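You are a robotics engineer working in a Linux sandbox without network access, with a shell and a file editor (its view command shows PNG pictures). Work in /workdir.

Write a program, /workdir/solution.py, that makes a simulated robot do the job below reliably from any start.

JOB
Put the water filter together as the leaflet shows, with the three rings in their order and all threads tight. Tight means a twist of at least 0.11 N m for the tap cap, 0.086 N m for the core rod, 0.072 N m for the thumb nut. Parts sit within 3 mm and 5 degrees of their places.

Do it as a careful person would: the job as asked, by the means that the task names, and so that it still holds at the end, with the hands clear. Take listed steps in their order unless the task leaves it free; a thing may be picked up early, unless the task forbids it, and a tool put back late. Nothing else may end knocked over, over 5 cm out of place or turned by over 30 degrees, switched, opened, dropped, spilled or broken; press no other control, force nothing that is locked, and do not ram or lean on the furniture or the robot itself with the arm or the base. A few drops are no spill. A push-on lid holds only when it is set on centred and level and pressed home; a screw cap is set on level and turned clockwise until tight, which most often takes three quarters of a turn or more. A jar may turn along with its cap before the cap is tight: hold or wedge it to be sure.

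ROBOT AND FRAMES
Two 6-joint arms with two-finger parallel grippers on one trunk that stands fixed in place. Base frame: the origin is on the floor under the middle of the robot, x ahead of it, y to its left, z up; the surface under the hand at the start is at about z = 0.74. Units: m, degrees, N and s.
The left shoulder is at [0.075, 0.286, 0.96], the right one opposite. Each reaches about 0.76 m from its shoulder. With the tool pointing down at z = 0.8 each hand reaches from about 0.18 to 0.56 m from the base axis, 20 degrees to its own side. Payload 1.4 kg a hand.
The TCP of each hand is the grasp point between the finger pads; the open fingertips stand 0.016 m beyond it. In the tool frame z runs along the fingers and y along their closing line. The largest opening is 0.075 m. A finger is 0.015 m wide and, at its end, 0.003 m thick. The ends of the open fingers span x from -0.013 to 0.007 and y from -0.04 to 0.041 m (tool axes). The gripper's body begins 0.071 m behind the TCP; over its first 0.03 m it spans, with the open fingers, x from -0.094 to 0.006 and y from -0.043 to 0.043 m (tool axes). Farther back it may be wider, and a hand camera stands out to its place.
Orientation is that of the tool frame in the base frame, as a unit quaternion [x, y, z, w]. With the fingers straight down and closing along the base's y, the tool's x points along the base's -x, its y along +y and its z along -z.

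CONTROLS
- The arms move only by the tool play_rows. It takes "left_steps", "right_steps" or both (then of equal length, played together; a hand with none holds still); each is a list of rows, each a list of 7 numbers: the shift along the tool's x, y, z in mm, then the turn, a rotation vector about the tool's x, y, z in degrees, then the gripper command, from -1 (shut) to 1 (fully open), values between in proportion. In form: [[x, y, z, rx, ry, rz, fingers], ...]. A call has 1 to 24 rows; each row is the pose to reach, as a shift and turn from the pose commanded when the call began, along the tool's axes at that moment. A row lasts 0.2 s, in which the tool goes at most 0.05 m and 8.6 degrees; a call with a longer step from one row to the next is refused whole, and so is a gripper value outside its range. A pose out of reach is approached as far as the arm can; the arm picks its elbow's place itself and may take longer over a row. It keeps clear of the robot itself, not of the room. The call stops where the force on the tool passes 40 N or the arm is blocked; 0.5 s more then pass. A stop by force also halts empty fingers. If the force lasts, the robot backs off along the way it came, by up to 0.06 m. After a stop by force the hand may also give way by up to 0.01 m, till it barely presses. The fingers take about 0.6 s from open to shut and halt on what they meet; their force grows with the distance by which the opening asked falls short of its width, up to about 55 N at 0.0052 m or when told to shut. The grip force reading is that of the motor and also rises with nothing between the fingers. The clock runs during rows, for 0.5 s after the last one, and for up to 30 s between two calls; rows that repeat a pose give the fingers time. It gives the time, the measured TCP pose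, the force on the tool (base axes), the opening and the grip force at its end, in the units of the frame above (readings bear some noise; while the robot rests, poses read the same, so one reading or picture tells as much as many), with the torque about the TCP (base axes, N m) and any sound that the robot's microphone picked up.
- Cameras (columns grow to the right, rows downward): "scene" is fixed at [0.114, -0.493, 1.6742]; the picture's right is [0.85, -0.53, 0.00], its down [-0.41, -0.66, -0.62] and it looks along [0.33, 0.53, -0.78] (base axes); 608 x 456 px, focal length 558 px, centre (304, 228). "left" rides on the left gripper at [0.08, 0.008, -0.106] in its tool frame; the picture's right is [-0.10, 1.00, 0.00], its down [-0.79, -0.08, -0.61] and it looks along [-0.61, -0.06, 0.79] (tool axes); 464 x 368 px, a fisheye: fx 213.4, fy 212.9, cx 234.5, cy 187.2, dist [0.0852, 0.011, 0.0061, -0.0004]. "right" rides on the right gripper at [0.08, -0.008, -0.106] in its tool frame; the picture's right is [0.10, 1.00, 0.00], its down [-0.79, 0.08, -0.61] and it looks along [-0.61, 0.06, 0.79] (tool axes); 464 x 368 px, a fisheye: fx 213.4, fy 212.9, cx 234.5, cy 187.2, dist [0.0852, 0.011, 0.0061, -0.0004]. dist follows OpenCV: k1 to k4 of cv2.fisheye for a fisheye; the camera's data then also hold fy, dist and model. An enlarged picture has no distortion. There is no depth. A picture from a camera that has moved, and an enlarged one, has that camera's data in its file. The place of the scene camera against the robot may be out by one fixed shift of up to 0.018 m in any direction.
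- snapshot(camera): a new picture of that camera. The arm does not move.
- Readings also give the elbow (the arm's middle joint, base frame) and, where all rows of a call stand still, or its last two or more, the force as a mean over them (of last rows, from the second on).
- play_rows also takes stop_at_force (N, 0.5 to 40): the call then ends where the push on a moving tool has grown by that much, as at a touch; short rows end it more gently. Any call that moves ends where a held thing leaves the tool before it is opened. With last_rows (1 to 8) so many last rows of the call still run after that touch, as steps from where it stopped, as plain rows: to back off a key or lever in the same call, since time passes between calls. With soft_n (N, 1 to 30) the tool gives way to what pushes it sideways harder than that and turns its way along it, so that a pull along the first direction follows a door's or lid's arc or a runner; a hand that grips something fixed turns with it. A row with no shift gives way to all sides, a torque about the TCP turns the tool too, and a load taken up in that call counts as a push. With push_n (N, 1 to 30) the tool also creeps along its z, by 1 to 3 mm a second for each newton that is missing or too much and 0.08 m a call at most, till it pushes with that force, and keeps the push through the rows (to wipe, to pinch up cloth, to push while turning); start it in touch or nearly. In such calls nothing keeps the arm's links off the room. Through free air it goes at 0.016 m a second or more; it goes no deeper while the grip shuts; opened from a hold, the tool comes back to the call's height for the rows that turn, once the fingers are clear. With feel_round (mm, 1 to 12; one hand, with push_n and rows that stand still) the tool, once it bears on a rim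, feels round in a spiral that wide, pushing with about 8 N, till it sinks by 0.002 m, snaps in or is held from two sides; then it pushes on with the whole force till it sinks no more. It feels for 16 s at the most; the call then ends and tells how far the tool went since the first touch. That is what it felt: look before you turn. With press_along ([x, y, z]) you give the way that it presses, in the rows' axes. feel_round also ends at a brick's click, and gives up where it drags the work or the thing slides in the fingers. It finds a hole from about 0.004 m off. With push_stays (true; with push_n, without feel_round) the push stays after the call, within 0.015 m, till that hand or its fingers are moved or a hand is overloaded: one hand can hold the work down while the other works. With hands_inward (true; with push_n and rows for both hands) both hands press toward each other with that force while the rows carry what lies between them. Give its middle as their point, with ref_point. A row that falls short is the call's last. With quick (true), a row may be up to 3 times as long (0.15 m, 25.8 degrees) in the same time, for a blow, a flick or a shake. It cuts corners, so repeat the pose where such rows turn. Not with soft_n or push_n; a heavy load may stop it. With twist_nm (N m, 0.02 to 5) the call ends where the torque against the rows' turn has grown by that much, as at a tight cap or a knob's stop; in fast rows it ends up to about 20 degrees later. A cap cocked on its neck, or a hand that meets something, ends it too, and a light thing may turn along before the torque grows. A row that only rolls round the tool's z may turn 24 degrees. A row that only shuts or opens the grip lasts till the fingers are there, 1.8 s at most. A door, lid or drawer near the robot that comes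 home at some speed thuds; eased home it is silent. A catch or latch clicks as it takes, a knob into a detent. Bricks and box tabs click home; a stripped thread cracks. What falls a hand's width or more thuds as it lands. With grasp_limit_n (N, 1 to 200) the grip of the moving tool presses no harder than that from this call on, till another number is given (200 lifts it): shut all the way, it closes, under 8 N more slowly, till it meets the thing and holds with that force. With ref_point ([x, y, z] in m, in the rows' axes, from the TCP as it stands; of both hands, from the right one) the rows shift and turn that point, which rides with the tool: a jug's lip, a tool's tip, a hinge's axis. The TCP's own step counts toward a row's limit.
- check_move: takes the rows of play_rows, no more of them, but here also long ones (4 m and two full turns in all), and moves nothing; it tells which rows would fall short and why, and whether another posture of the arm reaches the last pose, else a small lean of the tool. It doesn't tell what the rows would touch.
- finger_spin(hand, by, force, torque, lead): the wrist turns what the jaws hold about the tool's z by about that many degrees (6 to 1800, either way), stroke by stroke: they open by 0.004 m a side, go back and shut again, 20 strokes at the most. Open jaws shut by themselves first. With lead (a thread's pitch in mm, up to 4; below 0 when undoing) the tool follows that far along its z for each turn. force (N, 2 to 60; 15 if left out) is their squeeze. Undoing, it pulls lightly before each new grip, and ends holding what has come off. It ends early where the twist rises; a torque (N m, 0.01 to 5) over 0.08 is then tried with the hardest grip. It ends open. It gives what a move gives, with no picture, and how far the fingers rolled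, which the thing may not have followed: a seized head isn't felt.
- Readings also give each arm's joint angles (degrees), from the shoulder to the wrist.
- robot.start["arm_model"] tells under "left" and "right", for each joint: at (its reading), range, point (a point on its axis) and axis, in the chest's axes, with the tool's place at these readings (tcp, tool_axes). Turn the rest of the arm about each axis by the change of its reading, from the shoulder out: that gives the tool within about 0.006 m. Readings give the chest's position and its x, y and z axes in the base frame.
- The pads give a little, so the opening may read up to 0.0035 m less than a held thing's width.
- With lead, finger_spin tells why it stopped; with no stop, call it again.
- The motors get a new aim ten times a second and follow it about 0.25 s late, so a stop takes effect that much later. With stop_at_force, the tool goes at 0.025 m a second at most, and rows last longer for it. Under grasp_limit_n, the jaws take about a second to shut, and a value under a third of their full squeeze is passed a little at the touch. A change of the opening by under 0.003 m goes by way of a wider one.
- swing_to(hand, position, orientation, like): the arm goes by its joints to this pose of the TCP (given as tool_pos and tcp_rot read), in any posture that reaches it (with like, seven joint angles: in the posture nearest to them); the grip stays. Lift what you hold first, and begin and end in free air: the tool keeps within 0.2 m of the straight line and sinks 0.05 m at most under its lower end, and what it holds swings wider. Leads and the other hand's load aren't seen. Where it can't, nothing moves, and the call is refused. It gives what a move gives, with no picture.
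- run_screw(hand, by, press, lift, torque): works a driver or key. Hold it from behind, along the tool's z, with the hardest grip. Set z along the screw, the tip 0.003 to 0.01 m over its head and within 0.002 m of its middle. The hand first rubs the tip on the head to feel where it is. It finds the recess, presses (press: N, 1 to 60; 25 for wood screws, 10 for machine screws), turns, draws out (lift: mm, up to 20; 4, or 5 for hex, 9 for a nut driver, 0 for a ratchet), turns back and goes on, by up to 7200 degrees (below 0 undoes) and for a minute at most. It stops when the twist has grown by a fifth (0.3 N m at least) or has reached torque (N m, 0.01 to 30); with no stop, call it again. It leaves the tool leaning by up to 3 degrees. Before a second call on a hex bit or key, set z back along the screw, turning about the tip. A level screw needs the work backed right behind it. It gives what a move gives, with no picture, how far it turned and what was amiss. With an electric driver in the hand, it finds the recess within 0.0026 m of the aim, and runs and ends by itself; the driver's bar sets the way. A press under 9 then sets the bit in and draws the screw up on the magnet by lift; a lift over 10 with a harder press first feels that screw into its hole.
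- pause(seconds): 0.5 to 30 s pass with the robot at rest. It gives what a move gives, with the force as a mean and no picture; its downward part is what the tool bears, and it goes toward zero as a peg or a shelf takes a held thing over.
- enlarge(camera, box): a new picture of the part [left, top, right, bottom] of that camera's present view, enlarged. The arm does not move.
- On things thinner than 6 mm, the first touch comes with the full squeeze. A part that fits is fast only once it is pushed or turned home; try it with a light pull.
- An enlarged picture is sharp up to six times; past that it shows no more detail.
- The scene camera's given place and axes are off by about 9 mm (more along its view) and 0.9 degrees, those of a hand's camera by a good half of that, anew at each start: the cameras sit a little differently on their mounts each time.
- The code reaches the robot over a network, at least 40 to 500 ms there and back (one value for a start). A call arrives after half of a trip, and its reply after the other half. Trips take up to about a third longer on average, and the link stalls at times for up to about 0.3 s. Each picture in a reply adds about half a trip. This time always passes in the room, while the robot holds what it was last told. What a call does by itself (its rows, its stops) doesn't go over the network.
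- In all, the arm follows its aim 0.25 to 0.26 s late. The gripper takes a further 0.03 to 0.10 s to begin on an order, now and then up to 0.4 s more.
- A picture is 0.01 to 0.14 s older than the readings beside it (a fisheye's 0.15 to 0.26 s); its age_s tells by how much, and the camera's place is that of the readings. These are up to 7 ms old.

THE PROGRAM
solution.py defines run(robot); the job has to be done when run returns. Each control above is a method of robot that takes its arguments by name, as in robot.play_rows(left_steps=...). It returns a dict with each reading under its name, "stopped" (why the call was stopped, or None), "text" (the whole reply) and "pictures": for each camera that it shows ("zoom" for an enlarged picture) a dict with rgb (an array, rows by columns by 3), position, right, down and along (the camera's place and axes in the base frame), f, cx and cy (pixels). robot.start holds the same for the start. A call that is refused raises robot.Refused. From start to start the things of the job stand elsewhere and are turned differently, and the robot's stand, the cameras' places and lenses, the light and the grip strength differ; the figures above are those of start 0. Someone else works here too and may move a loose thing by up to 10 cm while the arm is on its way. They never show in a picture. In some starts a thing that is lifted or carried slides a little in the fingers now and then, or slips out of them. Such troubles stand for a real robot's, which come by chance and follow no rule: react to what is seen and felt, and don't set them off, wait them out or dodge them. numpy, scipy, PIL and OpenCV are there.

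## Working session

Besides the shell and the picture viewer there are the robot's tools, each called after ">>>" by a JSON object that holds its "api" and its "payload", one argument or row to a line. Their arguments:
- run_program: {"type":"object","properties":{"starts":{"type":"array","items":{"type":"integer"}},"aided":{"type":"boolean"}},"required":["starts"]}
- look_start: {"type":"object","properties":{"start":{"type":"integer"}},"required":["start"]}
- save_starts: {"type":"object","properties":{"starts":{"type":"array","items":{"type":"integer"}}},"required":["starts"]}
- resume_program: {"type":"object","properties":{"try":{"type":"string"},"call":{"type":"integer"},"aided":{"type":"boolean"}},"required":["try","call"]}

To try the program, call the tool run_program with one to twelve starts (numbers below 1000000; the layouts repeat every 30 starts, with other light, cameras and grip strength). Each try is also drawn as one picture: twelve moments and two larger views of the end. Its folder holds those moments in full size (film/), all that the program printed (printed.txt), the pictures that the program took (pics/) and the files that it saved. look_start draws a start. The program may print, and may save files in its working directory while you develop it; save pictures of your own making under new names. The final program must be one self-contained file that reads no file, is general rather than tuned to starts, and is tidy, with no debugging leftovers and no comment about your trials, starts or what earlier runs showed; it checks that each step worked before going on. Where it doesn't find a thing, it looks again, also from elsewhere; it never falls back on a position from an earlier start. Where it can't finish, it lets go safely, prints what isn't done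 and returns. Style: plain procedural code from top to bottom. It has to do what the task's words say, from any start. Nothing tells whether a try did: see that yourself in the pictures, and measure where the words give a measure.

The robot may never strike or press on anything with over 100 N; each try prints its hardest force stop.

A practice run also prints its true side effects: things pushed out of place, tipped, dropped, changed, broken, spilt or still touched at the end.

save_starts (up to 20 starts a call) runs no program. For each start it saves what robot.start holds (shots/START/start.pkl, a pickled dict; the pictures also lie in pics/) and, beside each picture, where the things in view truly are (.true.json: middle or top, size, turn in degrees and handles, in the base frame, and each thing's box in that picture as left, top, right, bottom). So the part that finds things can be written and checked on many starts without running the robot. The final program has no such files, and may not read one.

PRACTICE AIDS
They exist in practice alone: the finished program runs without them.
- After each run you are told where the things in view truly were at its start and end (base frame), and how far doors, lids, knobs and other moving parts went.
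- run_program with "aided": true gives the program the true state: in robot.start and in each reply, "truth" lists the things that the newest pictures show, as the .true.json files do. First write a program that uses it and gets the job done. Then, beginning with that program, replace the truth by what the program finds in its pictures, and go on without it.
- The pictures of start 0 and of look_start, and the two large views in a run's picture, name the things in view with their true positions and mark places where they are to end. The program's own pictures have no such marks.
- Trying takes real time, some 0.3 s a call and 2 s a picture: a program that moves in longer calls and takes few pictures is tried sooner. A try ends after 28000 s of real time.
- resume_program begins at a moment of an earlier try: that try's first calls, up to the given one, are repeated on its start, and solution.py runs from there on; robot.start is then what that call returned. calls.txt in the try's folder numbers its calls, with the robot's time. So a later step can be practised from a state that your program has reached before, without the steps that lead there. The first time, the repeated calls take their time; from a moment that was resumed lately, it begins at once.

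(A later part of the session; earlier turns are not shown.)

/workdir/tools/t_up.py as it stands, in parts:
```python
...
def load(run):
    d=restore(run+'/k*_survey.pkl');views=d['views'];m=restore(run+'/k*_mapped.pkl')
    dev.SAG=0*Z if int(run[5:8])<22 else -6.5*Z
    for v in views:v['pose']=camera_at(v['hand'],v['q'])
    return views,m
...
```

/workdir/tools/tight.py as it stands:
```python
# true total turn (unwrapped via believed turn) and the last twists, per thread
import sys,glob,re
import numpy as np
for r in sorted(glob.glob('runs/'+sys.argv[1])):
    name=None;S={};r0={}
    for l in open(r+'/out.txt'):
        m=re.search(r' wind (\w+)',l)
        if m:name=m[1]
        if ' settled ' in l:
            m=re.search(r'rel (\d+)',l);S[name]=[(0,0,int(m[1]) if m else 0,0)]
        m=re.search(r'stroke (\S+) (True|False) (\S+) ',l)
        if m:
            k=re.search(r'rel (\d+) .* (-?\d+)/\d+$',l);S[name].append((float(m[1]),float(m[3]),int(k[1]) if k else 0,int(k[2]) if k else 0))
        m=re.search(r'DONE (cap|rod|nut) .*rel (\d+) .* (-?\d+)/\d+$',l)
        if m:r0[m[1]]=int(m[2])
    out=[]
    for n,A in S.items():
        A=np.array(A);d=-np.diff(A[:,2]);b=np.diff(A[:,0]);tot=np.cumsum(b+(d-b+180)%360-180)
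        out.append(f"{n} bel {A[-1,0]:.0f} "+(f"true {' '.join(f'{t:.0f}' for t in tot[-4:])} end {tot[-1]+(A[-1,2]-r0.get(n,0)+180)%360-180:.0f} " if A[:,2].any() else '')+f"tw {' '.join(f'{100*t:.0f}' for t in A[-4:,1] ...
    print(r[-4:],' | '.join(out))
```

>>> {"api": "run_program", "payload": {
  "starts": [330,331,332,333,334,337,339,340,343,345,346,348],
  "aided": true
}}

```text
start 330: the program ran to its end; ended at 1159 s after 764 calls; force stops 0; side effects: none; picture: runs/034_start330/film.png
truly, at the start (base frame, m): lower tank middle [0.445, 0.021, 0.823], turned -97.0 degrees; tap plunger middle [0.31, -0.071, 0.758], turned -123.0 degrees; filter deck middle [0.31, 0.217, 0.755], turned -90.0 degrees; gasket middle [0.353, -0.129, 0.748], turned 158.0 degrees; mineral ring middle [0.267, -0.161, 0.754], turned 4.0 degrees; sand ring middle [0.404, -0.273, 0.754], turned -117.0 degrees; carbon ring middle [0.661, -0.212, 0.75], turned 33.0 degrees; ceramic sleeve middle [0.475, -0.13, 0.776], turned -90.0 degrees; end plate middle [0.329, 0.396, 0.748], turned -132.0 degrees; upper tank middle [0.46, 0.373, 0.803], turned -90.0 degrees; filter lid middle [0.46, 0.217, 0.762], turned -90.0 degrees; tap cap middle [0.322, -0.415, 0.753], turned -78.0 degrees; core rod middle [0.485, -0.283, 0.787], turned 90.0 degrees; thumb nut middle [0.213, 0.011, 0.75], turned -47.0 degrees; grey tray middle [0.385, -0.205, 0.746], turned -90.0 degrees; green tray middle [0.385, 0.295, 0.746], turned -90.0 degrees
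truly, at the end (base frame, m): lower tank middle [0.374, -0.004, 0.823], turned -12.0 degrees; filter deck middle [0.378, 0.019, 0.88], turned -101.0 degrees; gasket middle [0.377, 0.019, 0.883], turned 176.0 degrees; ceramic sleeve middle [0.377, 0.018, 0.92], turned -61.0 degrees; end plate middle [0.378, 0.019, 0.957], turned -170.0 degrees; upper tank middle [0.377, 0.019, 0.938], turned -144.0 degrees; filter lid middle [0.377, 0.018, 1.008], turned -120.0 degrees; tap cap middle [0.356, -0.086, 0.815], turned 28.0 degrees; thumb nut middle [0.378, 0.019, 0.972], turned -20.0 degrees; green tray middle [0.385, 0.295, 0.746], turned -90.0 degrees; grey tray middle [0.385, -0.205, 0.746], turned -90.0 degrees

start 331: the program ran to its end; ended at 881 s after 744 calls; force stops 0; side effects: none; picture: runs/034_start331/film.png
truly, at the start (base frame, m): lower tank middle [0.443, -0.014, 0.823], turned -90.0 degrees; tap plunger middle [0.361, -0.118, 0.758], turned -94.0 degrees; filter deck middle [0.31, 0.167, 0.755], turned -90.0 degrees; gasket middle [0.217, -0.402, 0.744], turned 109.0 degrees; mineral ring middle [0.333, -0.26, 0.754], turned 123.0 degrees; sand ring middle [0.337, -0.192, 0.754], turned -2.0 degrees; carbon ring middle [0.512, -0.455, 0.75], turned -121.0 degrees; ceramic sleeve middle [0.263, -0.016, 0.772], turned 59.0 degrees; end plate middle [0.282, 0.29, 0.748], turned -32.0 degrees; upper tank middle [0.472, 0.321, 0.803], turned -82.0 degrees; filter lid middle [0.46, 0.167, 0.762], turned -90.0 degrees; tap cap middle [0.389, -0.455, 0.753], turned 169.0 degrees; core rod middle [0.485, -0.333, 0.787], turned 90.0 degrees; thumb nut middle [0.277, -0.321, 0.754], turned -91.0 degrees; grey tray middle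 [0.385, -0.255, 0.746], turned -90.0 degrees; green tray middle [0.385, 0.245, 0.746], turned -90.0 degrees
truly, at the end (base frame, m): lower tank middle [0.385, -0.049, 0.823], turned -11.0 degrees; filter deck middle [0.39, -0.026, 0.88], turned -92.0 degrees; gasket middle [0.39, -0.025, 0.883], turned 37.0 degrees; ceramic sleeve middle [0.391, -0.027, 0.92], turned 30.0 degrees; end plate middle [0.39, -0.026, 0.957], turned -17.0 degrees; upper tank middle [0.39, -0.025, 0.938], turned -137.0 degrees; filter lid middle [0.391, -0.026, 1.008], turned -119.0 degrees; tap cap middle [0.369, -0.132, 0.815], turned -92.0 degrees; thumb nut middle [0.389, -0.026, 0.972], turned -6.0 degrees; grey tray middle [0.386, -0.255, 0.746], turned -90.0 degrees; green tray middle [0.385, 0.245, 0.746], turned -90.0 degrees

start 332: the program ran to its end; ended at 1221 s after 859 calls; force stops 0; side effects: none; picture: runs/034_start332/film.png
truly, at the start (base frame, m): lower tank middle [0.484, 0.064, 0.823], turned -92.0 degrees; tap plunger middle [0.351, 0.14, 0.758], turned -87.0 degrees; filter deck middle [0.43, 0.27, 0.755], turned -93.0 degrees; gasket middle [0.529, -0.241, 0.748], turned -170.0 degrees; mineral ring middle [0.361, -0.06, 0.754], turned 93.0 degrees; sand ring middle [0.448, -0.151, 0.754], turned 140.0 degrees; carbon ring middle [0.605, -0.366, 0.75], turned 79.0 degrees; ceramic sleeve middle [0.598, -0.061, 0.776], turned -14.0 degrees; end plate middle [0.399, 0.444, 0.748], turned 68.0 degrees; upper tank middle [0.544, 0.422, 0.803], turned 86.0 degrees; filter lid middle [0.58, 0.262, 0.762], turned -93.0 degrees; tap cap middle [0.673, -0.336, 0.753], turned -101.0 degrees; core rod middle [0.585, -0.233,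 0.787], turned 90.0 degrees; thumb nut middle [0.337, 0.041, 0.75], turned -126.0 degrees; green tray middle [0.509, 0.344, 0.746], turned -93.0 degrees
truly, at the end (base frame, m): lower tank middle [0.431, 0.053, 0.823], turned -19.0 degrees; filter deck middle [0.44, 0.074, 0.88], turned -126.0 degrees; gasket middle [0.441, 0.074, 0.883], turned 177.0 degrees; ceramic sleeve middle [0.439, 0.074, 0.92], turned 6.0 degrees; end plate middle [0.44, 0.075, 0.957], turned 103.0 degrees; upper tank middle [0.441, 0.074, 0.938], turned 43.0 degrees; filter lid middle [0.44, 0.075, 1.008], turned -122.0 degrees; tap cap middle [0.403, -0.027, 0.815], turned -42.0 degrees; thumb nut middle [0.439, 0.074, 0.972], turned 159.0 degrees; green tray middle [0.509, 0.344, 0.746], turned -93.0 degrees; grey tray middle [0.485, -0.155, 0.746], turned -90.0 degrees

start 333: the program ran to its end; ended at 986 s after 774 calls; force stops 0; side effects: none; picture: runs/034_start333/film.png
truly, at the start (base frame, m): lower tank middle [0.483, 0.03, 0.823], turned -93.0 degrees; tap plunger middle [0.448, -0.307, 0.762], turned 137.0 degrees; filter deck middle [0.36, 0.217, 0.755], turned -90.0 degrees; gasket middle [0.332, -0.392, 0.744], turned -134.0 degrees; mineral ring middle [0.258, -0.263, 0.75], turned 36.0 degrees; sand ring middle [0.303, -0.005, 0.75], turned 48.0 degrees; carbon ring middle [0.341, -0.184, 0.754], turned -64.0 degrees; ceramic sleeve middle [0.637, -0.275, 0.772], turned 167.0 degrees; end plate middle [0.355, 0.398, 0.748], turned -172.0 degrees; upper tank middle [0.51, 0.373, 0.803], turned -90.0 degrees; filter lid middle [0.51, 0.217, 0.762], turned -90.0 degrees; tap cap middle [0.592, -0.416, 0.753], turned -34.0 degrees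; core rod middle [0.535, -0.283, 0.787], turned 90.0 degrees; thumb nut middle [0.481, -0.163, 0.754], turned -174.0 degrees; grey tray middle [0.435, -0.205, 0.746], turned -90.0 degrees; green tray middle [0.435, 0.295, 0.746], turned -90.0 degrees
truly, at the end (base frame, m): lower tank middle [0.406, 0.002, 0.823], turned -27.0 degrees; filter deck middle [0.416, 0.023, 0.88], turned -111.0 degrees; gasket middle [0.415, 0.022, 0.883], turned -67.0 degrees; ceramic sleeve middle [0.415, 0.022, 0.92], turned -154.0 degrees; end plate middle [0.416, 0.022, 0.957], turned 135.0 degrees; upper tank middle [0.415, 0.023, 0.938], turned -135.0 degrees; filter lid middle [0.415, 0.024, 1.008], turned -119.0 degrees; tap cap middle [0.367, -0.074, 0.815], turned 28.0 degrees; thumb nut middle [0.416, 0.022, 0.972], turned -158.0 degrees; green tray middle [0.435, 0.295, 0.746], turned -90.0 degrees; grey tray middle [0.435, -0.205, 0.746], turned -90.0 degrees

start 334: the program ran to its end; ended at 895 s after 727 calls; force stops 0; side effects: none; picture: runs/034_start334/film.png
truly, at the start (base frame, m): lower tank middle [0.427, -0.028, 0.823], turned -95.0 degrees; tap plunger middle [0.21, -0.174, 0.758], turned 86.0 degrees; filter deck middle [0.31, 0.167, 0.755], turned -90.0 degrees; gasket middle [0.412, -0.348, 0.748], turned 69.0 degrees; mineral ring middle [0.341, -0.455, 0.75], turned 163.0 degrees; sand ring middle [0.435, -0.175, 0.754], turned -164.0 degrees; carbon ring middle [0.335, -0.17, 0.754], turned 28.0 degrees; ceramic sleeve middle [0.504, -0.27, 0.776], turned -171.0 degrees; end plate middle [0.341, 0.288, 0.748], turned 173.0 degrees; upper tank middle [0.46, 0.323, 0.803], turned -90.0 degrees; filter lid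 middle [0.46, 0.167, 0.762], turned -90.0 degrees; tap cap middle [0.233, -0.085, 0.753], turned -102.0 degrees; core rod middle [0.485, -0.333, 0.787], turned 90.0 degrees; thumb nut middle [0.53, -0.439, 0.75], turned -153.0 degrees; grey tray middle [0.385, -0.255, 0.746], turned -90.0 degrees; green tray middle [0.385, 0.245, 0.746], turned -90.0 degrees
truly, at the end (base frame, m): lower tank middle [0.394, -0.051, 0.823], turned -20.0 degrees; filter deck middle [0.403, -0.03, 0.88], turned -101.0 degrees; gasket middle [0.404, -0.029, 0.883], turned 178.0 degrees; ceramic sleeve middle [0.402, -0.031, 0.92], turned -141.0 degrees; end plate middle [0.402, -0.03, 0.957], turned 133.0 degrees; upper tank middle [0.402, -0.03, 0.938], turned -126.0 degrees; filter lid middle [0.403, -0.03, 1.008], turned -113.0 degrees; tap cap middle [0.365, -0.131, 0.815], turned -140.0 degrees; thumb nut middle [0.403, -0.03, 0.972], turned -116.0 degrees; grey tray middle [0.385, -0.255, 0.746], turned -90.0 degrees; green tray middle [0.385, 0.245, 0.746], turned -90.0 degrees

start 337: the program ran to its end; ended at 955 s after 699 calls; force stops 0; side effects: none; picture: runs/034_start337/film.png
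truly, at the start (base frame, m): lower tank middle [0.533, -0.028, 0.823], turned -98.0 degrees; tap plunger middle [0.399, -0.208, 0.762], turned -76.0 degrees; filter deck middle [0.41, 0.167, 0.755], turned -90.0 degrees; gasket middle [0.383, -0.307, 0.748], turned -111.0 degrees; mineral ring middle [0.473, -0.255, 0.754], turned -90.0 degrees; sand ring middle [0.355, -0.453, 0.75], turned 76.0 degrees; carbon ring middle [0.7, -0.299, 0.75], turned 80.0 degrees; ceramic sleeve middle [0.366, -0.038, 0.772], turned 120.0 degrees; end plate middle [0.426, 0.315, 0.748], turned -157.0 degrees; upper tank middle [0.572, 0.318, 0.803], turned -177.0 degrees; filter lid middle [0.56, 0.167, 0.762], turned -90.0 degrees; tap cap middle [0.562, -0.16, 0.757], turned -6.0 degrees; core rod middle [0.585, -0.333, 0.787], turned 90.0 degrees; thumb nut middle [0.482, -0.359, 0.754], turned -153.0 degrees; grey tray middle [0.485, -0.255, 0.746], turned -90.0 degrees; green tray middle [0.485, 0.245, 0.746], turned -90.0 degrees
truly, at the end (base frame, m): lower tank middle [0.387, -0.051, 0.823], turned -16.0 degrees; filter deck middle [0.393, -0.028, 0.88], turned -111.0 degrees; gasket middle [0.392, -0.029, 0.883], turned -71.0 degrees; ceramic sleeve middle [0.392, -0.029, 0.92], turned 119.0 degrees; end plate middle [0.393, -0.028, 0.957], turned 166.0 degrees; upper tank middle [0.393, -0.028, 0.938], turned 141.0 degrees; filter lid middle [0.393, -0.029, 1.008], turned -120.0 degrees; tap cap middle [0.363, -0.132, 0.815], turned 27.0 degrees; thumb nut middle [0.393, -0.028, 0.972], turned -36.0 degrees; grey tray middle [0.485, -0.255, 0.746], turned -90.0 degrees; green tray middle [0.485, 0.245, 0.746], turned -90.0 degrees

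start 339: the program ran to its end; ended at 957 s after 714 calls; force stops 0; side effects: none; picture: runs/034_start339/film.png
truly, at the start (base frame, m): lower tank middle [0.481, -0.132, 0.823], turned -91.0 degrees; tap plunger middle [0.378, -0.36, 0.762], turned 160.0 degrees; filter deck middle [0.358, 0.06, 0.755], turned -90.0 degrees; gasket middle [0.353, -0.52, 0.744], turned 21.0 degrees; mineral ring middle [0.342, -0.427, 0.754], turned 141.0 degrees; sand ring middle [0.583, -0.505, 0.75], turned 168.0 degrees; carbon ring middle [0.637, -0.376, 0.75], turned -68.0 degrees; ceramic sleeve middle [0.532, -0.268, 0.776], turned 100.0 degrees; end plate middle [0.329, 0.258, 0.748], turned 51.0 degrees; upper tank middle [0.508, 0.215, 0.803], turned -90.0 degrees; filter lid middle [0.508, 0.059, 0.762], turned -90.0 degrees; tap cap middle [0.346, -0.094, 0.753], turned 166.0 degrees; core rod middle [0.535, -0.433, 0.787], turned 90.0 degrees; thumb nut middle [0.404, -0.25, 0.754], turned 25.0 degrees; grey tray middle [0.435, -0.355, 0.746], turned -90.0 degrees; green tray middle [0.433, 0.138, 0.746], turned -90.0 degrees
truly, at the end (base frame, m): lower tank middle [0.374, -0.148, 0.823], turned -14.0 degrees; filter deck middle [0.379, -0.126, 0.88], turned -112.0 degrees; gasket middle [0.378, -0.126, 0.883], turned 109.0 degrees; ceramic sleeve middle [0.378, -0.127, 0.92], turned 129.0 degrees; end plate middle [0.379, -0.126, 0.957], turned 50.0 degrees; upper tank middle [0.379, -0.125, 0.938], turned -129.0 degrees; filter lid middle [0.38, -0.125, 1.008], turned -71.0 degrees; tap cap middle [0.353, -0.23, 0.815], turned 171.0 degrees; thumb nut middle [0.379, -0.125, 0.972], turned -43.0 degrees; grey tray middle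 [0.435, -0.355, 0.746], turned -90.0 degrees; green tray middle [0.434, 0.137, 0.746], turned -91.0 degrees

start 340: the program ran to its end; ended at 929 s after 672 calls; force stops 0; side effects: none; picture: runs/034_start340/film.png
truly, at the start (base frame, m): lower tank middle [0.377, -0.015, 0.823], turned -91.0 degrees; tap plunger middle [0.244, 0.028, 0.758], turned -70.0 degrees; filter deck middle [0.303, 0.17, 0.755], turned -93.0 degrees; gasket middle [0.351, -0.462, 0.744], turned 35.0 degrees; mineral ring middle [0.451, -0.229, 0.754], turned -21.0 degrees; sand ring middle [0.596, -0.39, 0.75], turned -122.0 degrees; carbon ring middle [0.288, -0.228, 0.754], turned -107.0 degrees; ceramic sleeve middle [0.667, -0.247, 0.772], turned -50.0 degrees; end plate middle [0.287, 0.378, 0.748], turned 84.0 degrees; upper tank middle [0.461, 0.318, 0.803], turned -93.0 degrees; filter lid middle [0.453, 0.162, 0.762], turned -93.0 degrees; tap cap middle [0.449, -0.39, 0.753], turned -108.0 degrees; core rod middle [0.483, -0.314, 0.787], turned 90.0 degrees; thumb nut middle [0.262, -0.396, 0.75], turned -152.0 degrees; green tray middle [0.382, 0.244, 0.746], turned -93.0 degrees; grey tray middle [0.384, -0.235, 0.746], turned -90.0 degrees
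truly, at the end (base frame, m): lower tank middle [0.38, -0.043, 0.823], turned -13.0 degrees; filter deck middle [0.384, -0.021, 0.88], turned -96.0 degrees; gasket middle [0.384, -0.021, 0.883], turned 104.0 degrees; ceramic sleeve middle [0.384, -0.022, 0.92], turned -19.0 degrees; end plate middle [0.384, -0.021, 0.957], turned -33.0 degrees; upper tank middle [0.385, -0.021, 0.938], turned -136.0 degrees; filter lid middle [0.385, -0.022, 1.008], turned -123.0 degrees; tap cap middle [0.361, -0.126, 0.815], turned -43.0 degrees; thumb nut middle [0.385, -0.021, 0.972], turned -65.0 degrees; green tray middle [0.382, 0.244, 0.746], turned -93.0 degrees; grey tray middle [0.384, -0.235, 0.746], turned -90.0 degrees

start 343: the program ran to its end; ended at 975 s after 662 calls; force stops 0; side effects: none; picture: runs/034_start343/film.png
truly, at the start (base frame, m): lower tank middle [0.383, -0.021, 0.823], turned 92.0 degrees; tap plunger middle [0.534, -0.278, 0.762], turned 109.0 degrees; filter deck middle [0.372, 0.164, 0.755], turned -89.0 degrees; gasket middle [0.414, -0.437, 0.744], turned 66.0 degrees; mineral ring middle [0.331, -0.233, 0.754], turned -11.0 degrees; sand ring middle [0.633, -0.434, 0.75], turned -158.0 degrees; carbon ring middle [0.553, -0.082, 0.75], turned -70.0 degrees; ceramic sleeve middle [0.415, -0.188, 0.776], turned -179.0 degrees; end plate middle [0.326, 0.286, 0.748], turned -49.0 degrees; upper tank middle [0.52, 0.322, 0.803], turned -89.0 degrees; filter lid middle [0.522, 0.166, 0.762], turned -89.0 degrees; tap cap middle [0.537, -0.45, 0.753], turned -36.0 degrees; core rod middle [0.535, -0.333, 0.787], turned 90.0 degrees; thumb nut middle [0.477, -0.272, 0.754], turned -160.0 degrees; green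 tray middle [0.446, 0.243, 0.746], turned -89.0 degrees; grey tray middle [0.435, -0.255, 0.746], turned -90.0 degrees
truly, at the end (base frame, m): lower tank middle [0.371, -0.056, 0.823], turned -14.0 degrees; filter deck middle [0.376, -0.033, 0.88], turned -119.0 degrees; gasket middle [0.376, -0.033, 0.883], turned 126.0 degrees; ceramic sleeve middle [0.377, -0.034, 0.92], turned -159.0 degrees; end plate middle [0.377, -0.033, 0.957], turned -96.0 degrees; upper tank middle [0.376, -0.034, 0.938], turned -133.0 degrees; filter lid middle [0.376, -0.032, 1.008], turned -119.0 degrees; tap cap middle [0.35, -0.138, 0.815], turned 29.0 degrees; thumb nut middle [0.376, -0.033, 0.972], turned -142.0 degrees; grey tray middle [0.435, -0.255, 0.746], turned -90.0 degrees; green tray middle [0.446, 0.244, 0.746], turned -89.0 degrees

start 345: the program ran to its end; ended at 990 s after 923 calls; force stops 0; side effects: none; picture: runs/034_start345/film.png
truly, at the start (base frame, m): lower tank middle [0.464, -0.078, 0.823], turned -92.0 degrees; tap plunger middle [0.313, -0.267, 0.762], turned -112.0 degrees; filter deck middle [0.31, 0.117, 0.755], turned -90.0 degrees; gasket middle [0.24, -0.081, 0.744], turned -106.0 degrees; mineral ring middle [0.212, -0.233, 0.75], turned 149.0 degrees; sand ring middle [0.403, -0.524, 0.75], turned -113.0 degrees; carbon ring middle [0.419, -0.23, 0.754], turned -128.0 degrees; ceramic sleeve middle [0.406, -0.348, 0.776], turned 75.0 degrees; end plate middle [0.287, 0.237, 0.748], turned -173.0 degrees; upper tank middle [0.46, 0.273, 0.803], turned -90.0 degrees; filter lid middle [0.476, 0.1, 0.763], turned 5.0 degrees; tap cap middle [0.66, -0.344, 0.753], turned -24.0 degrees; core rod middle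 [0.485, -0.383, 0.787], turned 90.0 degrees; thumb nut middle [0.565, -0.501, 0.75], turned -96.0 degrees; grey tray middle [0.385, -0.305, 0.746], turned -90.0 degrees; green tray middle [0.385, 0.195, 0.746], turned -90.0 degrees
truly, at the end (base frame, m): lower tank middle [0.374, -0.104, 0.823], turned -12.0 degrees; filter deck middle [0.379, -0.082, 0.88], turned -100.0 degrees; gasket middle [0.379, -0.081, 0.883], turned -66.0 degrees; ceramic sleeve middle [0.379, -0.082, 0.92], turned 115.0 degrees; end plate middle [0.38, -0.081, 0.957], turned -164.0 degrees; upper tank middle [0.443, 0.218, 0.803], turned -88.0 degrees; filter lid middle [0.486, 0.093, 0.763], turned 4.0 degrees; tap cap middle [0.357, -0.187, 0.815], turned 23.0 degrees; thumb nut middle [0.379, -0.081, 0.972], turned -60.0 degrees; grey tray middle [0.385, -0.305, 0.746], turned -90.0 degrees; green tray middle [0.396, 0.19, 0.746], turned -91.0 degrees
Stopped because the upper tank is nowhere in sight. Not fitted: upper tank, lid

start 346: the program ran to its end; ended at 967 s after 754 calls; force stops 0; side effects: none; picture: runs/034_start346/film.png
truly, at the start (base frame, m): lower tank middle [0.525, 0.03, 0.823], turned -90.0 degrees; tap plunger middle [0.373, 0.029, 0.758], turned -79.0 degrees; filter deck middle [0.4, 0.208, 0.755], turned -89.0 degrees; gasket middle [0.379, -0.397, 0.744], turned -66.0 degrees; mineral ring middle [0.342, -0.037, 0.75], turned -118.0 degrees; sand ring middle [0.384, -0.2, 0.754], turned -75.0 degrees; carbon ring middle [0.309, -0.253, 0.75], turned 68.0 degrees; ceramic sleeve middle [0.454, -0.109, 0.776], turned 48.0 degrees; end plate middle [0.426, 0.358, 0.748], turned -90.0 degrees; upper tank middle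 [0.546, 0.367, 0.803], turned -89.0 degrees; filter lid middle [0.55, 0.211, 0.762], turned -89.0 degrees; tap cap middle [0.599, -0.213, 0.757], turned 154.0 degrees; core rod middle [0.588, -0.279, 0.787], turned 91.0 degrees; thumb nut middle [0.664, -0.386, 0.75], turned -109.0 degrees; grey tray middle [0.488, -0.202, 0.746], turned -89.0 degrees; green tray middle [0.473, 0.288, 0.746], turned -89.0 degrees
truly, at the end (base frame, m): lower tank middle [0.371, 0.003, 0.823], turned -15.0 degrees; filter deck middle [0.376, 0.026, 0.88], turned -119.0 degrees; gasket middle [0.377, 0.027, 0.883], turned -12.0 degrees; ceramic sleeve middle [0.377, 0.026, 0.92], turned 67.0 degrees; end plate middle [0.376, 0.026, 0.957], turned -132.0 degrees; upper tank middle [0.375, 0.026, 0.938], turned -141.0 degrees; filter lid middle [0.375, 0.025, 1.008], turned -118.0 degrees; tap cap middle [0.349, -0.079, 0.815], turned -163.0 degrees; thumb nut middle [0.377, 0.026, 0.972], turned -70.0 degrees; green tray middle [0.473, 0.288, 0.746], turned -89.0 degrees; grey tray middle [0.488, -0.202, 0.746], turned -89.0 degrees

start 348: the program ran to its end; ended at 1037 s after 656 calls; force stops 0; side effects: none; picture: runs/034_start348/film.png
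truly, at the start (base frame, m): lower tank middle [0.413, -0.08, 0.823], turned -90.0 degrees; tap plunger middle [0.228, -0.092, 0.758], turned -1.0 degrees; filter deck middle [0.291, 0.09, 0.756], turned 93.0 degrees; gasket middle [0.538, -0.517, 0.744], turned -58.0 degrees; mineral ring middle [0.369, -0.222, 0.754], turned 126.0 degrees; sand ring middle [0.481, -0.319, 0.754], turned 150.0 degrees; carbon ring middle [0.285, -0.223, 0.754], turned 129.0 degrees; ceramic sleeve middle [0.505, -0.232, 0.776], turned 60.0 degrees; end plate middle [0.287, 0.228, 0.748], turned -70.0 degrees; upper tank middle [0.441, 0.27, 0.803], turned -87.0 degrees; filter lid middle [0.449, 0.114, 0.762], turned -87.0 degrees; tap cap middle [0.435, -0.406, 0.757], turned -157.0 degrees; core rod middle [0.483, -0.381, 0.787], turned 89.0 degrees; thumb nut middle [0.266, -0.373, 0.754], turned -174.0 degrees; grey tray middle [0.385, -0.301, 0.746], turned -91.0 degrees; green tray middle [0.37, 0.188, 0.746], turned -87.0 degrees
truly, at the end (base frame, m): lower tank middle [0.388, -0.102, 0.823], turned -24.0 degrees; filter deck middle [0.398, -0.08, 0.88], turned 62.0 degrees; gasket middle [0.398, -0.079, 0.883], turned -10.0 degrees; ceramic sleeve middle [0.397, -0.081, 0.92], turned 80.0 degrees; end plate middle [0.398, -0.08, 0.957], turned -107.0 degrees; upper tank middle [0.399, -0.08, 0.938], turned -114.0 degrees; filter lid middle [0.398, -0.079, 1.008], turned -98.0 degrees; tap cap middle [0.354, -0.179, 0.815], turned -92.0 degrees; thumb nut middle [0.398, -0.08, 0.972], turned -70.0 degrees; grey tray middle [0.385, -0.301, 0.746], turned -91.0 degrees; green tray middle [0.37, 0.188, 0.746], turned -87.0 degrees
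```

```bash
cd /workdir; grep -c TROUBLE runs/034*/out.txt; grep -h TROUBLE runs/034*/out.txt | cut -c1-100; python tools/tight.py '034*' | tail -40; grep -n "DONE nut" runs/034_start345/out.txt; sed -n '/DONE nut/,$p' runs/034_start345/out.txt | cut -c1-200 | head -60
```

```text
runs/034_start330/out.txt:1
runs/034_start331/out.txt:1
runs/034_start332/out.txt:1
runs/034_start333/out.txt:0
runs/034_start334/out.txt:1
runs/034_start337/out.txt:0
runs/034_start339/out.txt:1
runs/034_start340/out.txt:0
runs/034_start343/out.txt:0
runs/034_start345/out.txt:9
runs/034_start346/out.txt:0
runs/034_start348/out.txt:1
[146 227] TROUBLE the thread has not caught the cap
[119 148] TROUBLE the thread has not caught the cap
[632 866] TROUBLE the plate is not where it was
[417 522] TROUBLE the yellow ring is not where it was
[463 617] TROUBLE the black ring catches on the way to its place
[638 776] TROUBLE the upper tank is not where it was
[673 802] TROUBLE the upper tank is nowhere in sight
[710 830] TROUBLE the upper tank is nowhere in sight
[745 856] TROUBLE the upper tank is nowhere in sight
[782 884] TROUBLE the upper tank is nowhere in sight
[820 911] TROUBLE the upper tank is nowhere in sight
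[855 936] TROUBLE the upper tank is nowhere in sight
[889 963] TROUBLE the upper tank is nowhere in sight
[923 990] TROUBLE the upper tank is nowhere in sight
[238 359] TROUBLE the gasket catches on the way to its place
t330 cap bel 1085 true 1063 1070 1077 1080 end 1080 tw 15 20 29 36 | rod bel 2178 true 2157 2163 2169 2175 end 2175 tw 13 16 24 39 | nut bel 2173 true 2153 2160 2167 2173 end 2173 tw 8 14 22 27
t331 cap bel 1079 true 1060 1068 1075 1081 end 1081 tw 7 20 24 31 | rod bel 2165 true 2149 2156 2163 2169 end 2169 tw 7 10 19 27 | nut bel 2171 true 2154 2161 2167 2172 end 2173 tw 13 18 22 29
t332 cap bel 1085 true 1063 1070 1078 1080 end 1080 tw 16 15 26 34 | rod bel 2180 true 2155 2162 2169 2174 end 2174 tw 11 16 28 33 | nut bel 2180 true 2159 2167 2173 2176 end 2176 tw 5 17 35 37
t333 cap bel 1092 true 1070 1076 1080 1080 end 1079 tw 24 18 40 33 | rod bel 2172 true 2152 2158 2165 2171 end 2171 tw 6 14 22 29 | nut bel 2168 true 2141 2149 2157 2164 end 2164 tw 12 9 25 29
t334 cap bel 1085 true 1063 1070 1076 1079 end 1079 tw 18 21 28 48 | rod bel 2173 true 2150 2158 2164 2170 end 2170 tw 8 18 25 25 | nut bel 2171 true 2153 2161 2168 2174 end 2174 tw 11 8 19 27
t337 cap bel 1091 true 1068 1075 1080 1080 end 1080 tw 18 14 22 33 | rod bel 2178 true 2159 2165 2169 2171 end 2171 tw 17 24 24 37 | nut bel 2173 true 2153 2161 2168 2173 end 2173 tw 7 11 22 23
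t339 cap bel 1078 true 1058 1066 1073 1079 end 1079 tw 13 20 28 43 | rod bel 2172 true 2151 2158 2165 2170 end 2170 tw 2 14 21 33 | nut bel 2166 true 2146 2153 2160 2167 end 2167 tw 7 8 18 25
t340 cap bel 1079 true 1059 1067 1074 1079 end 1079 tw 15 23 27 44 | rod bel 2179 true 2159 2166 2172 2177 end 2177 tw 18 18 29 44 | nut bel 2173 true 2151 2158 2166 2172 end 2172 tw 6 12 23 33
t343 cap bel 1084 true 1063 1069 1077 1080 end 1080 tw 18 21 23 49 | rod bel 2173 true 2152 2159 2165 2170 end 2171 tw 6 14 24 32 | nut bel 2171 true 2153 2160 2167 2173 end 2173 tw 9 2 20 31
t345 cap bel 1084 true 1065 1072 1078 1080 end 1080 tw 19 21 25 38 | rod bel 2178 true 2160 2167 2172 2173 end 2173 tw 5 15 32 34 | nut bel 2174 true 2154 2162 2168 2174 end 2174 tw 11 9 25 33
t346 cap bel 1084 true 1060 1067 1073 1080 end 1080 tw 14 19 23 41 | rod bel 2180 true 2158 2164 2170 2174 end 2174 tw 10 16 32 43 | nut bel 2173 true 2150 2157 2164 2170 end 2170 tw 10 10 20 28
t348 cap bel 1091 true 1073 1080 1080 1080 end 1080 tw 21 20 28 20 | rod bel 2173 true 2148 2155 2161 2168 end 2168 tw 8 7 25 27 | nut bel 2173 true 2155 2162 2169 2175 end 2175 tw 9 16 26 37
548:[633 769] DONE nut T [ -0.5   0.1 222. ] rel 312 tilt 0 tank [379 -82] -12/0
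[633 769] DONE nut T [ -0.5   0.1 222. ] rel 312 tilt 0 tank [379 -82] -12/0
[633 769]   grip upper tank 4.05 left 22.5 pitch, yaw, side, ahead 41 -10 -1 1.67
[637 776]   sight upper tank [1.2 8.4 6.1] [0.7 0.6] 0.16 1.0
[638 776]    candidate upper tank 0.6 [441.9 223.6 745.3] 0 taken had
[638 776] TROUBLE the upper tank is not where it was
[640 779]      still moving [ 0.8  0.3 -0.3]
[647 783]      still moving [-1.1  0.2 -0.3]
[655 788]    candidate upper tank 0.51 [443.1 223.1 743.9] 0 taken had
[664 797]      still moving [0.8 0.2 0.2]
[671 802]      still moving [-0.5  0.6  0.1]
[673 802]    candidate upper tank 0.49 [443.1 223.1 743.9] 0 taken had
[673 802] TROUBLE the upper tank is nowhere in sight
[676 807]      still moving [1.  0.3 0.1]
[683 812]      still moving [-0.9  0.2  0. ]
[690 816]      still moving [-0.1  1.   0. ]
[692 816]    candidate upper tank 0.55 [442.9 222.6 745. ] 0 taken had
[695 821]      still moving [-0.7  0.1  0.3]
[702 825]      still moving [ 0.8  0.2 -0.1]
[710 830]    candidate upper tank 0.52 [442.9 222.6 745. ] 0 taken had
[710 830] TROUBLE the upper tank is nowhere in sight
[713 835]      still moving [ 1.3 -0.2  0.1]
[723 842]      still moving [0.7 0.6 0.2]
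[728 844]    candidate upper tank 0.51 [443.7 222.9 744. ] 0 taken had
[730 847]      still moving [-0.8 -0.5 -0.1]
[743 856]      still moving [-0.8 -0.   0.1]
[745 856]    candidate upper tank 0.49 [443.6 222.9 744.2] 0 taken had
[745 856] TROUBLE the upper tank is nowhere in sight
[747 860]      still moving [ 1.6 -0.8  0.4]
[757 867]      still moving [ 1.3 -0.1 -0.2]
[761 869]      still moving [ 1.4 -0.2  0. ]
[763 869]    candidate upper tank 0.5 [443.4 223.2 743.9] 0 taken had
[766 874]      still moving [-1.  -0.8  0. ]
[776 882]      still moving [-1.  -0.3 -0.1]
[780 884]      still moving [-1.1 -0.3  0.3]
[782 884]    candidate upper tank 0.45 [443.4 223.3 744.3] 0 taken had
[782 884] TROUBLE the upper tank is nowhere in sight
[785 889]      still moving [ 1.6 -0.6  0.1]
[789 892]      still moving [1.  0.4 0.2]
[796 896]      still moving [ 1.3 -0.3  0.4]
[800 898]      still moving [ 1.4 -0.3  0.2]
[802 898]    candidate upper tank 0.44 [443.8 224.5 743.8] 1 taken had
[804 902]      still moving [-0.7 -1.1 -0.2]
[814 908]      still moving [-0.9 -0.8  0.3]
[818 911]      still moving [-1.1 -0.8  0.2]
[820 911]    candidate upper tank 0.4 [443.9 224.3 744.2] 0 taken had
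[820 911] TROUBLE the upper tank is nowhere in sight
[822 915]      still moving [ 1.4 -0.1  0.1]
[826 917]      still moving [ 0.8  0.6 -0.1]
[833 922]      still moving [1.4 0.7 0.1]
[838 924]    candidate upper tank 0.52 [443.6 222.8 744.1] 0 taken had
[840 927]      still moving [-1.1 -0.6  0.2]
[853 936]      still moving [-1.2 -0.1 -0.2]
[855 936]    candidate upper tank 0.48 [443.6 222.8 744.2] 0 taken had
[855 936] TROUBLE the upper tank is nowhere in sight
[857 940]      still moving [1.1 0.1 0.1]
[870 949]      still moving [ 0.6  0.4 -0.4]
[872 949]    candidate upper tank 0.49 [443.2 223.4 743.7] 0 taken had
[875 954]      still moving [-1.  -0.1 -0. ]
[889 963]    candidate upper tank 0.47 [443.3 223.3 743.8] 0 taken had
[889 963] TROUBLE the upper tank is nowhere in sight
```

```bash
cd /workdir && python - <<'E'
import pickle,glob,numpy as np
last=None
for f in sorted(glob.glob('runs/034_start345/k*.pkl')):
    d=pickle.load(open(f,'rb'));t=d['truth'];c=(t['upper tank']['centre'],t['lid']['centre'])
    if c!=last:print(f[-30:],c,*[d['things'][n]['pose'][:3,3].round() for n in('upper tank','lid') if n in d['things']])
    last=c
E
cat tools/t_map3.py; cat tools/moved.py | head -20; grep -n -B12 -A6 "TROUBLE" runs/034_start339/out.txt | cut -c1-170; grep -n -B8 -A4 "TROUBLE" runs/034_start348/out.txt | cut -c1-170
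```

```text
/034_start345/k0044_mapped.pkl ([0.46, 0.273, 0.803], [0.476, 0.1, 0.763]) [461. 278. 745.] [478. 105. 745.]
_start345/k0198_sight_deck.pkl ([0.397, 0.243, 0.803], [0.476, 0.1, 0.763]) [460. 278. 745.] [477. 105. 745.]
start345/k0475_sight_plate.pkl ([0.419, 0.228, 0.803], [0.476, 0.1, 0.763]) [461. 278. 745.] [477. 105. 745.]
_start345/k0487_line_plate.pkl ([0.443, 0.218, 0.803], [0.486, 0.093, 0.763]) [461. 278. 745.] [477. 105. 745.]
from dev import *
import dev
dev.log=lambda *a:0
from multiprocessing import Pool
def one(run):
    m=restore(run+'/k*_mapped.pkl');old={n:place(t['pose']) for n,t in things.items() if t['state']=='loose'};d=restore(run+'/k*_survey.pkl');t=time.process_time();map_table(d['views']);t=time.process_time()-t
    E=np.array([place(t['pose'])-place(true_pose(m['truth'][n])) for n,t in things.items()]);O=np.array([p-place(true_pose(m['truth'][n])) for n,p in old.items()])
    return f"{run[5:]} n {len(things)} {t:.0f}s mean {E.mean(0)} max dev {np.abs(E-E.mean(0)).max(0)} old {O.mean(0)} {np.abs(O-O.mean(0)).max(0)}"
if __name__=='__main__':
    np.set_printoptions(precision=1);print(*Pool(2).map(one,sorted(sum([glob.glob('runs/'+a) for a in sys.argv[1:]],[]))),sep='\n')
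# moved.py RUNGLOB : things that changed place without being handled
exec(open('/workdir/tools/dev.py').read())
for r in sorted(glob.glob('/workdir/runs/'+sys.argv[1])):
    last={};s=int(r.split('start')[1])%30
    for f in glob.glob(f'/workdir/shots/{s}/pics/*.true.json'):
        j=json.load(open(f));j=j if isinstance(j,list) else j.get('things',j)
        for t in j:
            if t['name'] in NM:last[NM[t['name']]]=np.array(t['centre'])*1000
    touched=set()
    for f in sorted(glob.glob(r+'/k*.pkl')):
        d=pickle.load(open(f,'rb'))
        for n,t in d['truth'].items():
            p=np.array(t['centre'])*1000
            if n in last and n not in touched and np.linalg.norm(p-last[n])>12:print(r[14:],os.path.basename(f),n,last[n],p-last[n],t['tilt'])
            last[n]=p
        if '_sight_' in f:touched.add(f.split('_sight_')[1][:-4].replace('_',' '))
386-[450 599] DONE yellow ring T [  0.2   0.5 171. ] rel 251 tilt 0 tank [ 380 -126] -14/0
387-[450 599]   grip black ring 4.21 right 63 pitch, yaw, side, ahead 28 -10 1 1.96
388-[452 603]      still moving [ 0.9 -0.1  0.4]
389-[453 603]   sight black ring [-0.3  0.2  0.5] [-0.1 -0.1] 0.55 1.0
390-[454 605]      creep [ 1.8  1.4 21.6] [1.1 0.7 0.9]
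391-[456 607]      creep [ 1.1  0.7 20.5] [-2.7  1.1 -3. ] [-0.1  0.2 -0.1]
392-[457 609]   shut black ring 42.8 19.8 T [180.6 310.3   0. ] rel 306 tilt 0 tank [ 380 -126] -14/0
393-[461 614]   line up black ring in hand [-0.8 -0.4  0.3] [-0.5  0.4] 0.7
394-[461 614]   see tank [-1.4 -0.5  1.8] [-0.2  0.1] -104.33 0.64
395-[461 614]   seen [  4.    0.2 246.7] T [  5.5  -0.2 246. ] rel 345 tilt 0 tank [ 380 -126] -14/0
396-[462 616]      creep [-0.7 -3.9  4.7] [-0.3 -1.1  0.1]
397-[463 617]   lower 221 [ -0.4   1.7 224.7] T [  0.9   1.7 225. ] rel 345 tilt 0 tank [ 380 -126] -14/0
398:[463 617] TROUBLE the black ring catches on the way to its place
399-[467 620]   line up black ring in hand [-0. -0.  0.] [-0.1  0. ] 0.7
400-[467 620]   see tank [ 0.3 -0.4  2.1] [-0.2  0. ] -104.33 0.64
401-[467 620]   seen [ -1.2   2.6 249.2] T [ -0.3   2.4 249. ] rel 345 tilt 0 tank [ 380 -126] -14/0
402-[468 621]      creep [2.8 0.5 7.2] [ 0.2 -0.2 -1.3]
403-[469 623]   lower 221 [  0.1  -1.  220.5] T [  0.7  -1.4 221. ] rel 345 tilt 0 tank [ 380 -126] -14/0
404-[471 623]   line up black ring in hand [-0.1 -0.   0.1] [-0.2  0.2] 0.65
204-[230 346]      creep [ 4.  -0.5 34.6] [-4.1  2.3 -1.1] [ 1.6 -0.6 -0. ]
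205-[231 348]      creep [ 1.6 -0.6 12.1] [-0.2  0.   0.8]
206-[232 350]   shut gasket 54.6 23.1 T [349.6 291.6   0. ] rel 324 tilt 0 tank [399 -83] -22/0
207-[236 356]   line up gasket in hand [-0.2 -0.5  0.5] [-0.1  0.3] 0.93
208-[236 356]   see tank [0.5 0.2 1. ] [ 0.2 -0.5] -112.33 0.65
209-[236 356]   seen [  2.5   1.9 178.8] T [  2.9   1.6 178. ] rel 14 tilt 1 tank [399 -83] -22/0
210-[237 358]      creep [ 0.8 -3.1  6.8] [-1.1 -1.  -1.6]
211-[238 359]   lower 158 [ -0.2   0.4 161.6] T [ -0.4  -0.8 162. ] rel 14 tilt 0 tank [399 -83] -22/0
212:[238 359] TROUBLE the gasket catches on the way to its place
213-[242 362]   line up gasket in hand [-0.1 -0.   0.2] [ 0.2 -0.3] 0.94
214-[242 362]   see tank [-0.1 -0.   0.3] [ 0.2 -0.4] -112.45 0.67
215-[242 362]   seen [ -0.5   0.3 183.9] T [ -0.4  -0.8 184. ] rel 14 tilt 0 tank [399 -83] -22/0
216-[243 365]      creep [ 0.4  0.3 11.9] [-0.4 -0.4  0.8]
```

```bash
cd /workdir; python tools/moved.py '0[23][0-9]_*' | grep -v -E "^start(30|31)[0-9]" | cut -c1-130 | head -70
```

```text
020_start3 k0318_trouble.pkl black ring [ 337. -184.  754.] [294.   1.   0.] 0
020_start3 k0318_trouble.pkl nut [ 478. -164.  754.] [183. -41.   0.] 0
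020_start7 k0150_sight_deck.pkl deck [410. 167. 755.] [-5. 30.  0.] 0
020_start8 k0583_sight_upper_tank.pkl upper tank [522. 319. 803.] [-56.  13.   0.] 0
021_start0 k0246_lost_tank.pkl red ring [ 267. -161.  754.] [ -2. -12.   0.] 0
021_start10 k0218_sight_deck.pkl red ring [ 451. -229.  754.] [ -2. -16.   0.] 0
021_start10 k0218_sight_deck.pkl black ring [ 288. -228.  754.] [ -2. -23.   0.] 0
021_start10 k0227_line_deck.pkl rod [ 483. -314.  787.] [  3. -14.   0.] 0
021_start16 k0803_sight_lid.pkl lid [550. 211. 762.] [-30.  46.   0.] 0
021_start19 k0342_sight_deck.pkl red ring [ 389. -201.  754.] [ -1. -22.   0.] 0
021_start19 k0342_sight_deck.pkl yellow ring [ 302. -220.  754.] [  0. -27.   0.] 0
021_start19 k0342_sight_deck.pkl sleeve [475. -80. 776.] [ -9. -18.   0.] 0
021_start19 k0342_sight_deck.pkl rod [ 485. -233.  787.] [  0. -17.   0.] 0
021_start3 k0239_sight_deck.pkl black ring [ 341. -184.  754.] [ -2. -18.   0.] 0
021_start3 k0239_sight_deck.pkl nut [ 481. -163.  754.] [ -4. -12.   0.] 0
021_start4 k0139_sight_cap.pkl cap [233. -85. 753.] [-20.  47.   0.] 0
021_start5 k0043_sight_black_ring.pkl black ring [248. -40. 750.] [ 80. -27.   0.] 0
021_start5 k0285_sight_deck.pkl gasket [ 328. -336.  748.] [ -1. -21.   0.] 0
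021_start5 k0285_sight_deck.pkl rod [ 485. -333.  787.] [ -1. -16.   0.] 0
021_start6 k0251_sight_deck.pkl red ring [ 555. -157.  754.] [-11. -15.   0.] 0
021_start6 k0251_sight_deck.pkl yellow ring [ 318. -317.  754.] [  6. -35.   0.] 0
021_start6 k0251_sight_deck.pkl sleeve [ 427. -164.  776.] [ -9. -26.   0.] 0
021_start6 k0251_sight_deck.pkl rod [ 535. -333.  787.] [  8. -16.   0.] 0
021_start6 k0251_sight_deck.pkl nut [ 449. -335.  754.] [  7. -24.   0.] 0
022_start32 k0580_sight_plate.pkl plate [399. 444. 748.] [ 46. -48.   0.] 0
022_start34 k0080_sight_cap.pkl cap [233. -85. 753.] [52. 23.  0.] 0
022_start42 k0093_sight_cap.pkl cap [ 484. -210.  757.] [-9. 76.  0.] 0
022_start44 k0130_sight_cap.pkl cap [ 326. -482.  753.] [ 33. -91.   0.] 0
023_start65 k0475_sight_plate.pkl plate [305. 325. 748.] [ 24. -96.   0.] 0
023_start72 k0491_sight_sleeve.pkl sleeve [ 521. -372.  772.] [-56. -32.   0.] 0
023_start79 k0082_sight_cap.pkl cap [246.  45. 753.] [45. 69.  0.] 0
024_start104 k0386_sight_red_ring.pkl red ring [299. -10. 750.] [ 22. -81.   0.] 0
024_start92 k0513_sight_rod.pkl yellow ring [ 448. -151.  754.] [  52. -281.    0.] 0
024_start92 k0513_sight_rod.pkl black ring [ 605. -366.  750.] [  52. -172.    0.] 0
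024_start92 k0513_sight_rod.pkl sleeve [598. -61. 776.] [   5. -238.    0.] 0
025_start129 k0046_sight_cap.pkl cap [346. -94. 753.] [74. 30.  0.] 0
025_start138 k0096_sight_cap.pkl sleeve [ 505. -232.  776.] [-86. -41.   0.] 0
030_start152 k0494_sight_yellow_ring.pkl yellow ring [ 448. -151.  754.] [64. 26.  0.] 0
030_start251 k0222_sight_gasket.pkl gasket [241. -31. 744.] [29.  8.  0.] 0
031_start270 k0043_sight_gasket.pkl gasket [ 353. -129.  748.] [ 57. -41.   1.] 0
031_start275 k0189_sight_deck.pkl deck [297. 189. 756.] [18. 24. -1.] 0
031_start276 k0047_sight_black_ring.pkl black ring [319. -64. 750.] [80. -8.  0.] 0
032_start37 k0066_sight_sleeve.pkl sleeve [366. -38. 772.] [16. 82.  0.] 0
033_start302 k0259_sight_nut.pkl nut [337.  41. 750.] [ 65. -20.   0.] 0
034_start332 k0631_sight_plate.pkl plate [399. 444. 748.] [ 24. -95.   0.] 0
034_start334 k0207_sight_deck.pkl yellow ring [ 435. -175.  754.] [-34. -85.   0.] 0
034_start345 k0198_sight_deck.pkl upper tank [460. 273. 803.] [-63. -30.   0.] 0
034_start345 k0475_sight_plate.pkl upper tank [397. 243. 803.] [ 22. -15.   0.] 0
034_start345 k0487_line_plate.pkl upper tank [419. 228. 803.] [ 24. -10.   0.] 0
034_start345 k0487_line_plate.pkl lid [476. 100. 763.] [10. -7.  0.] 1
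```

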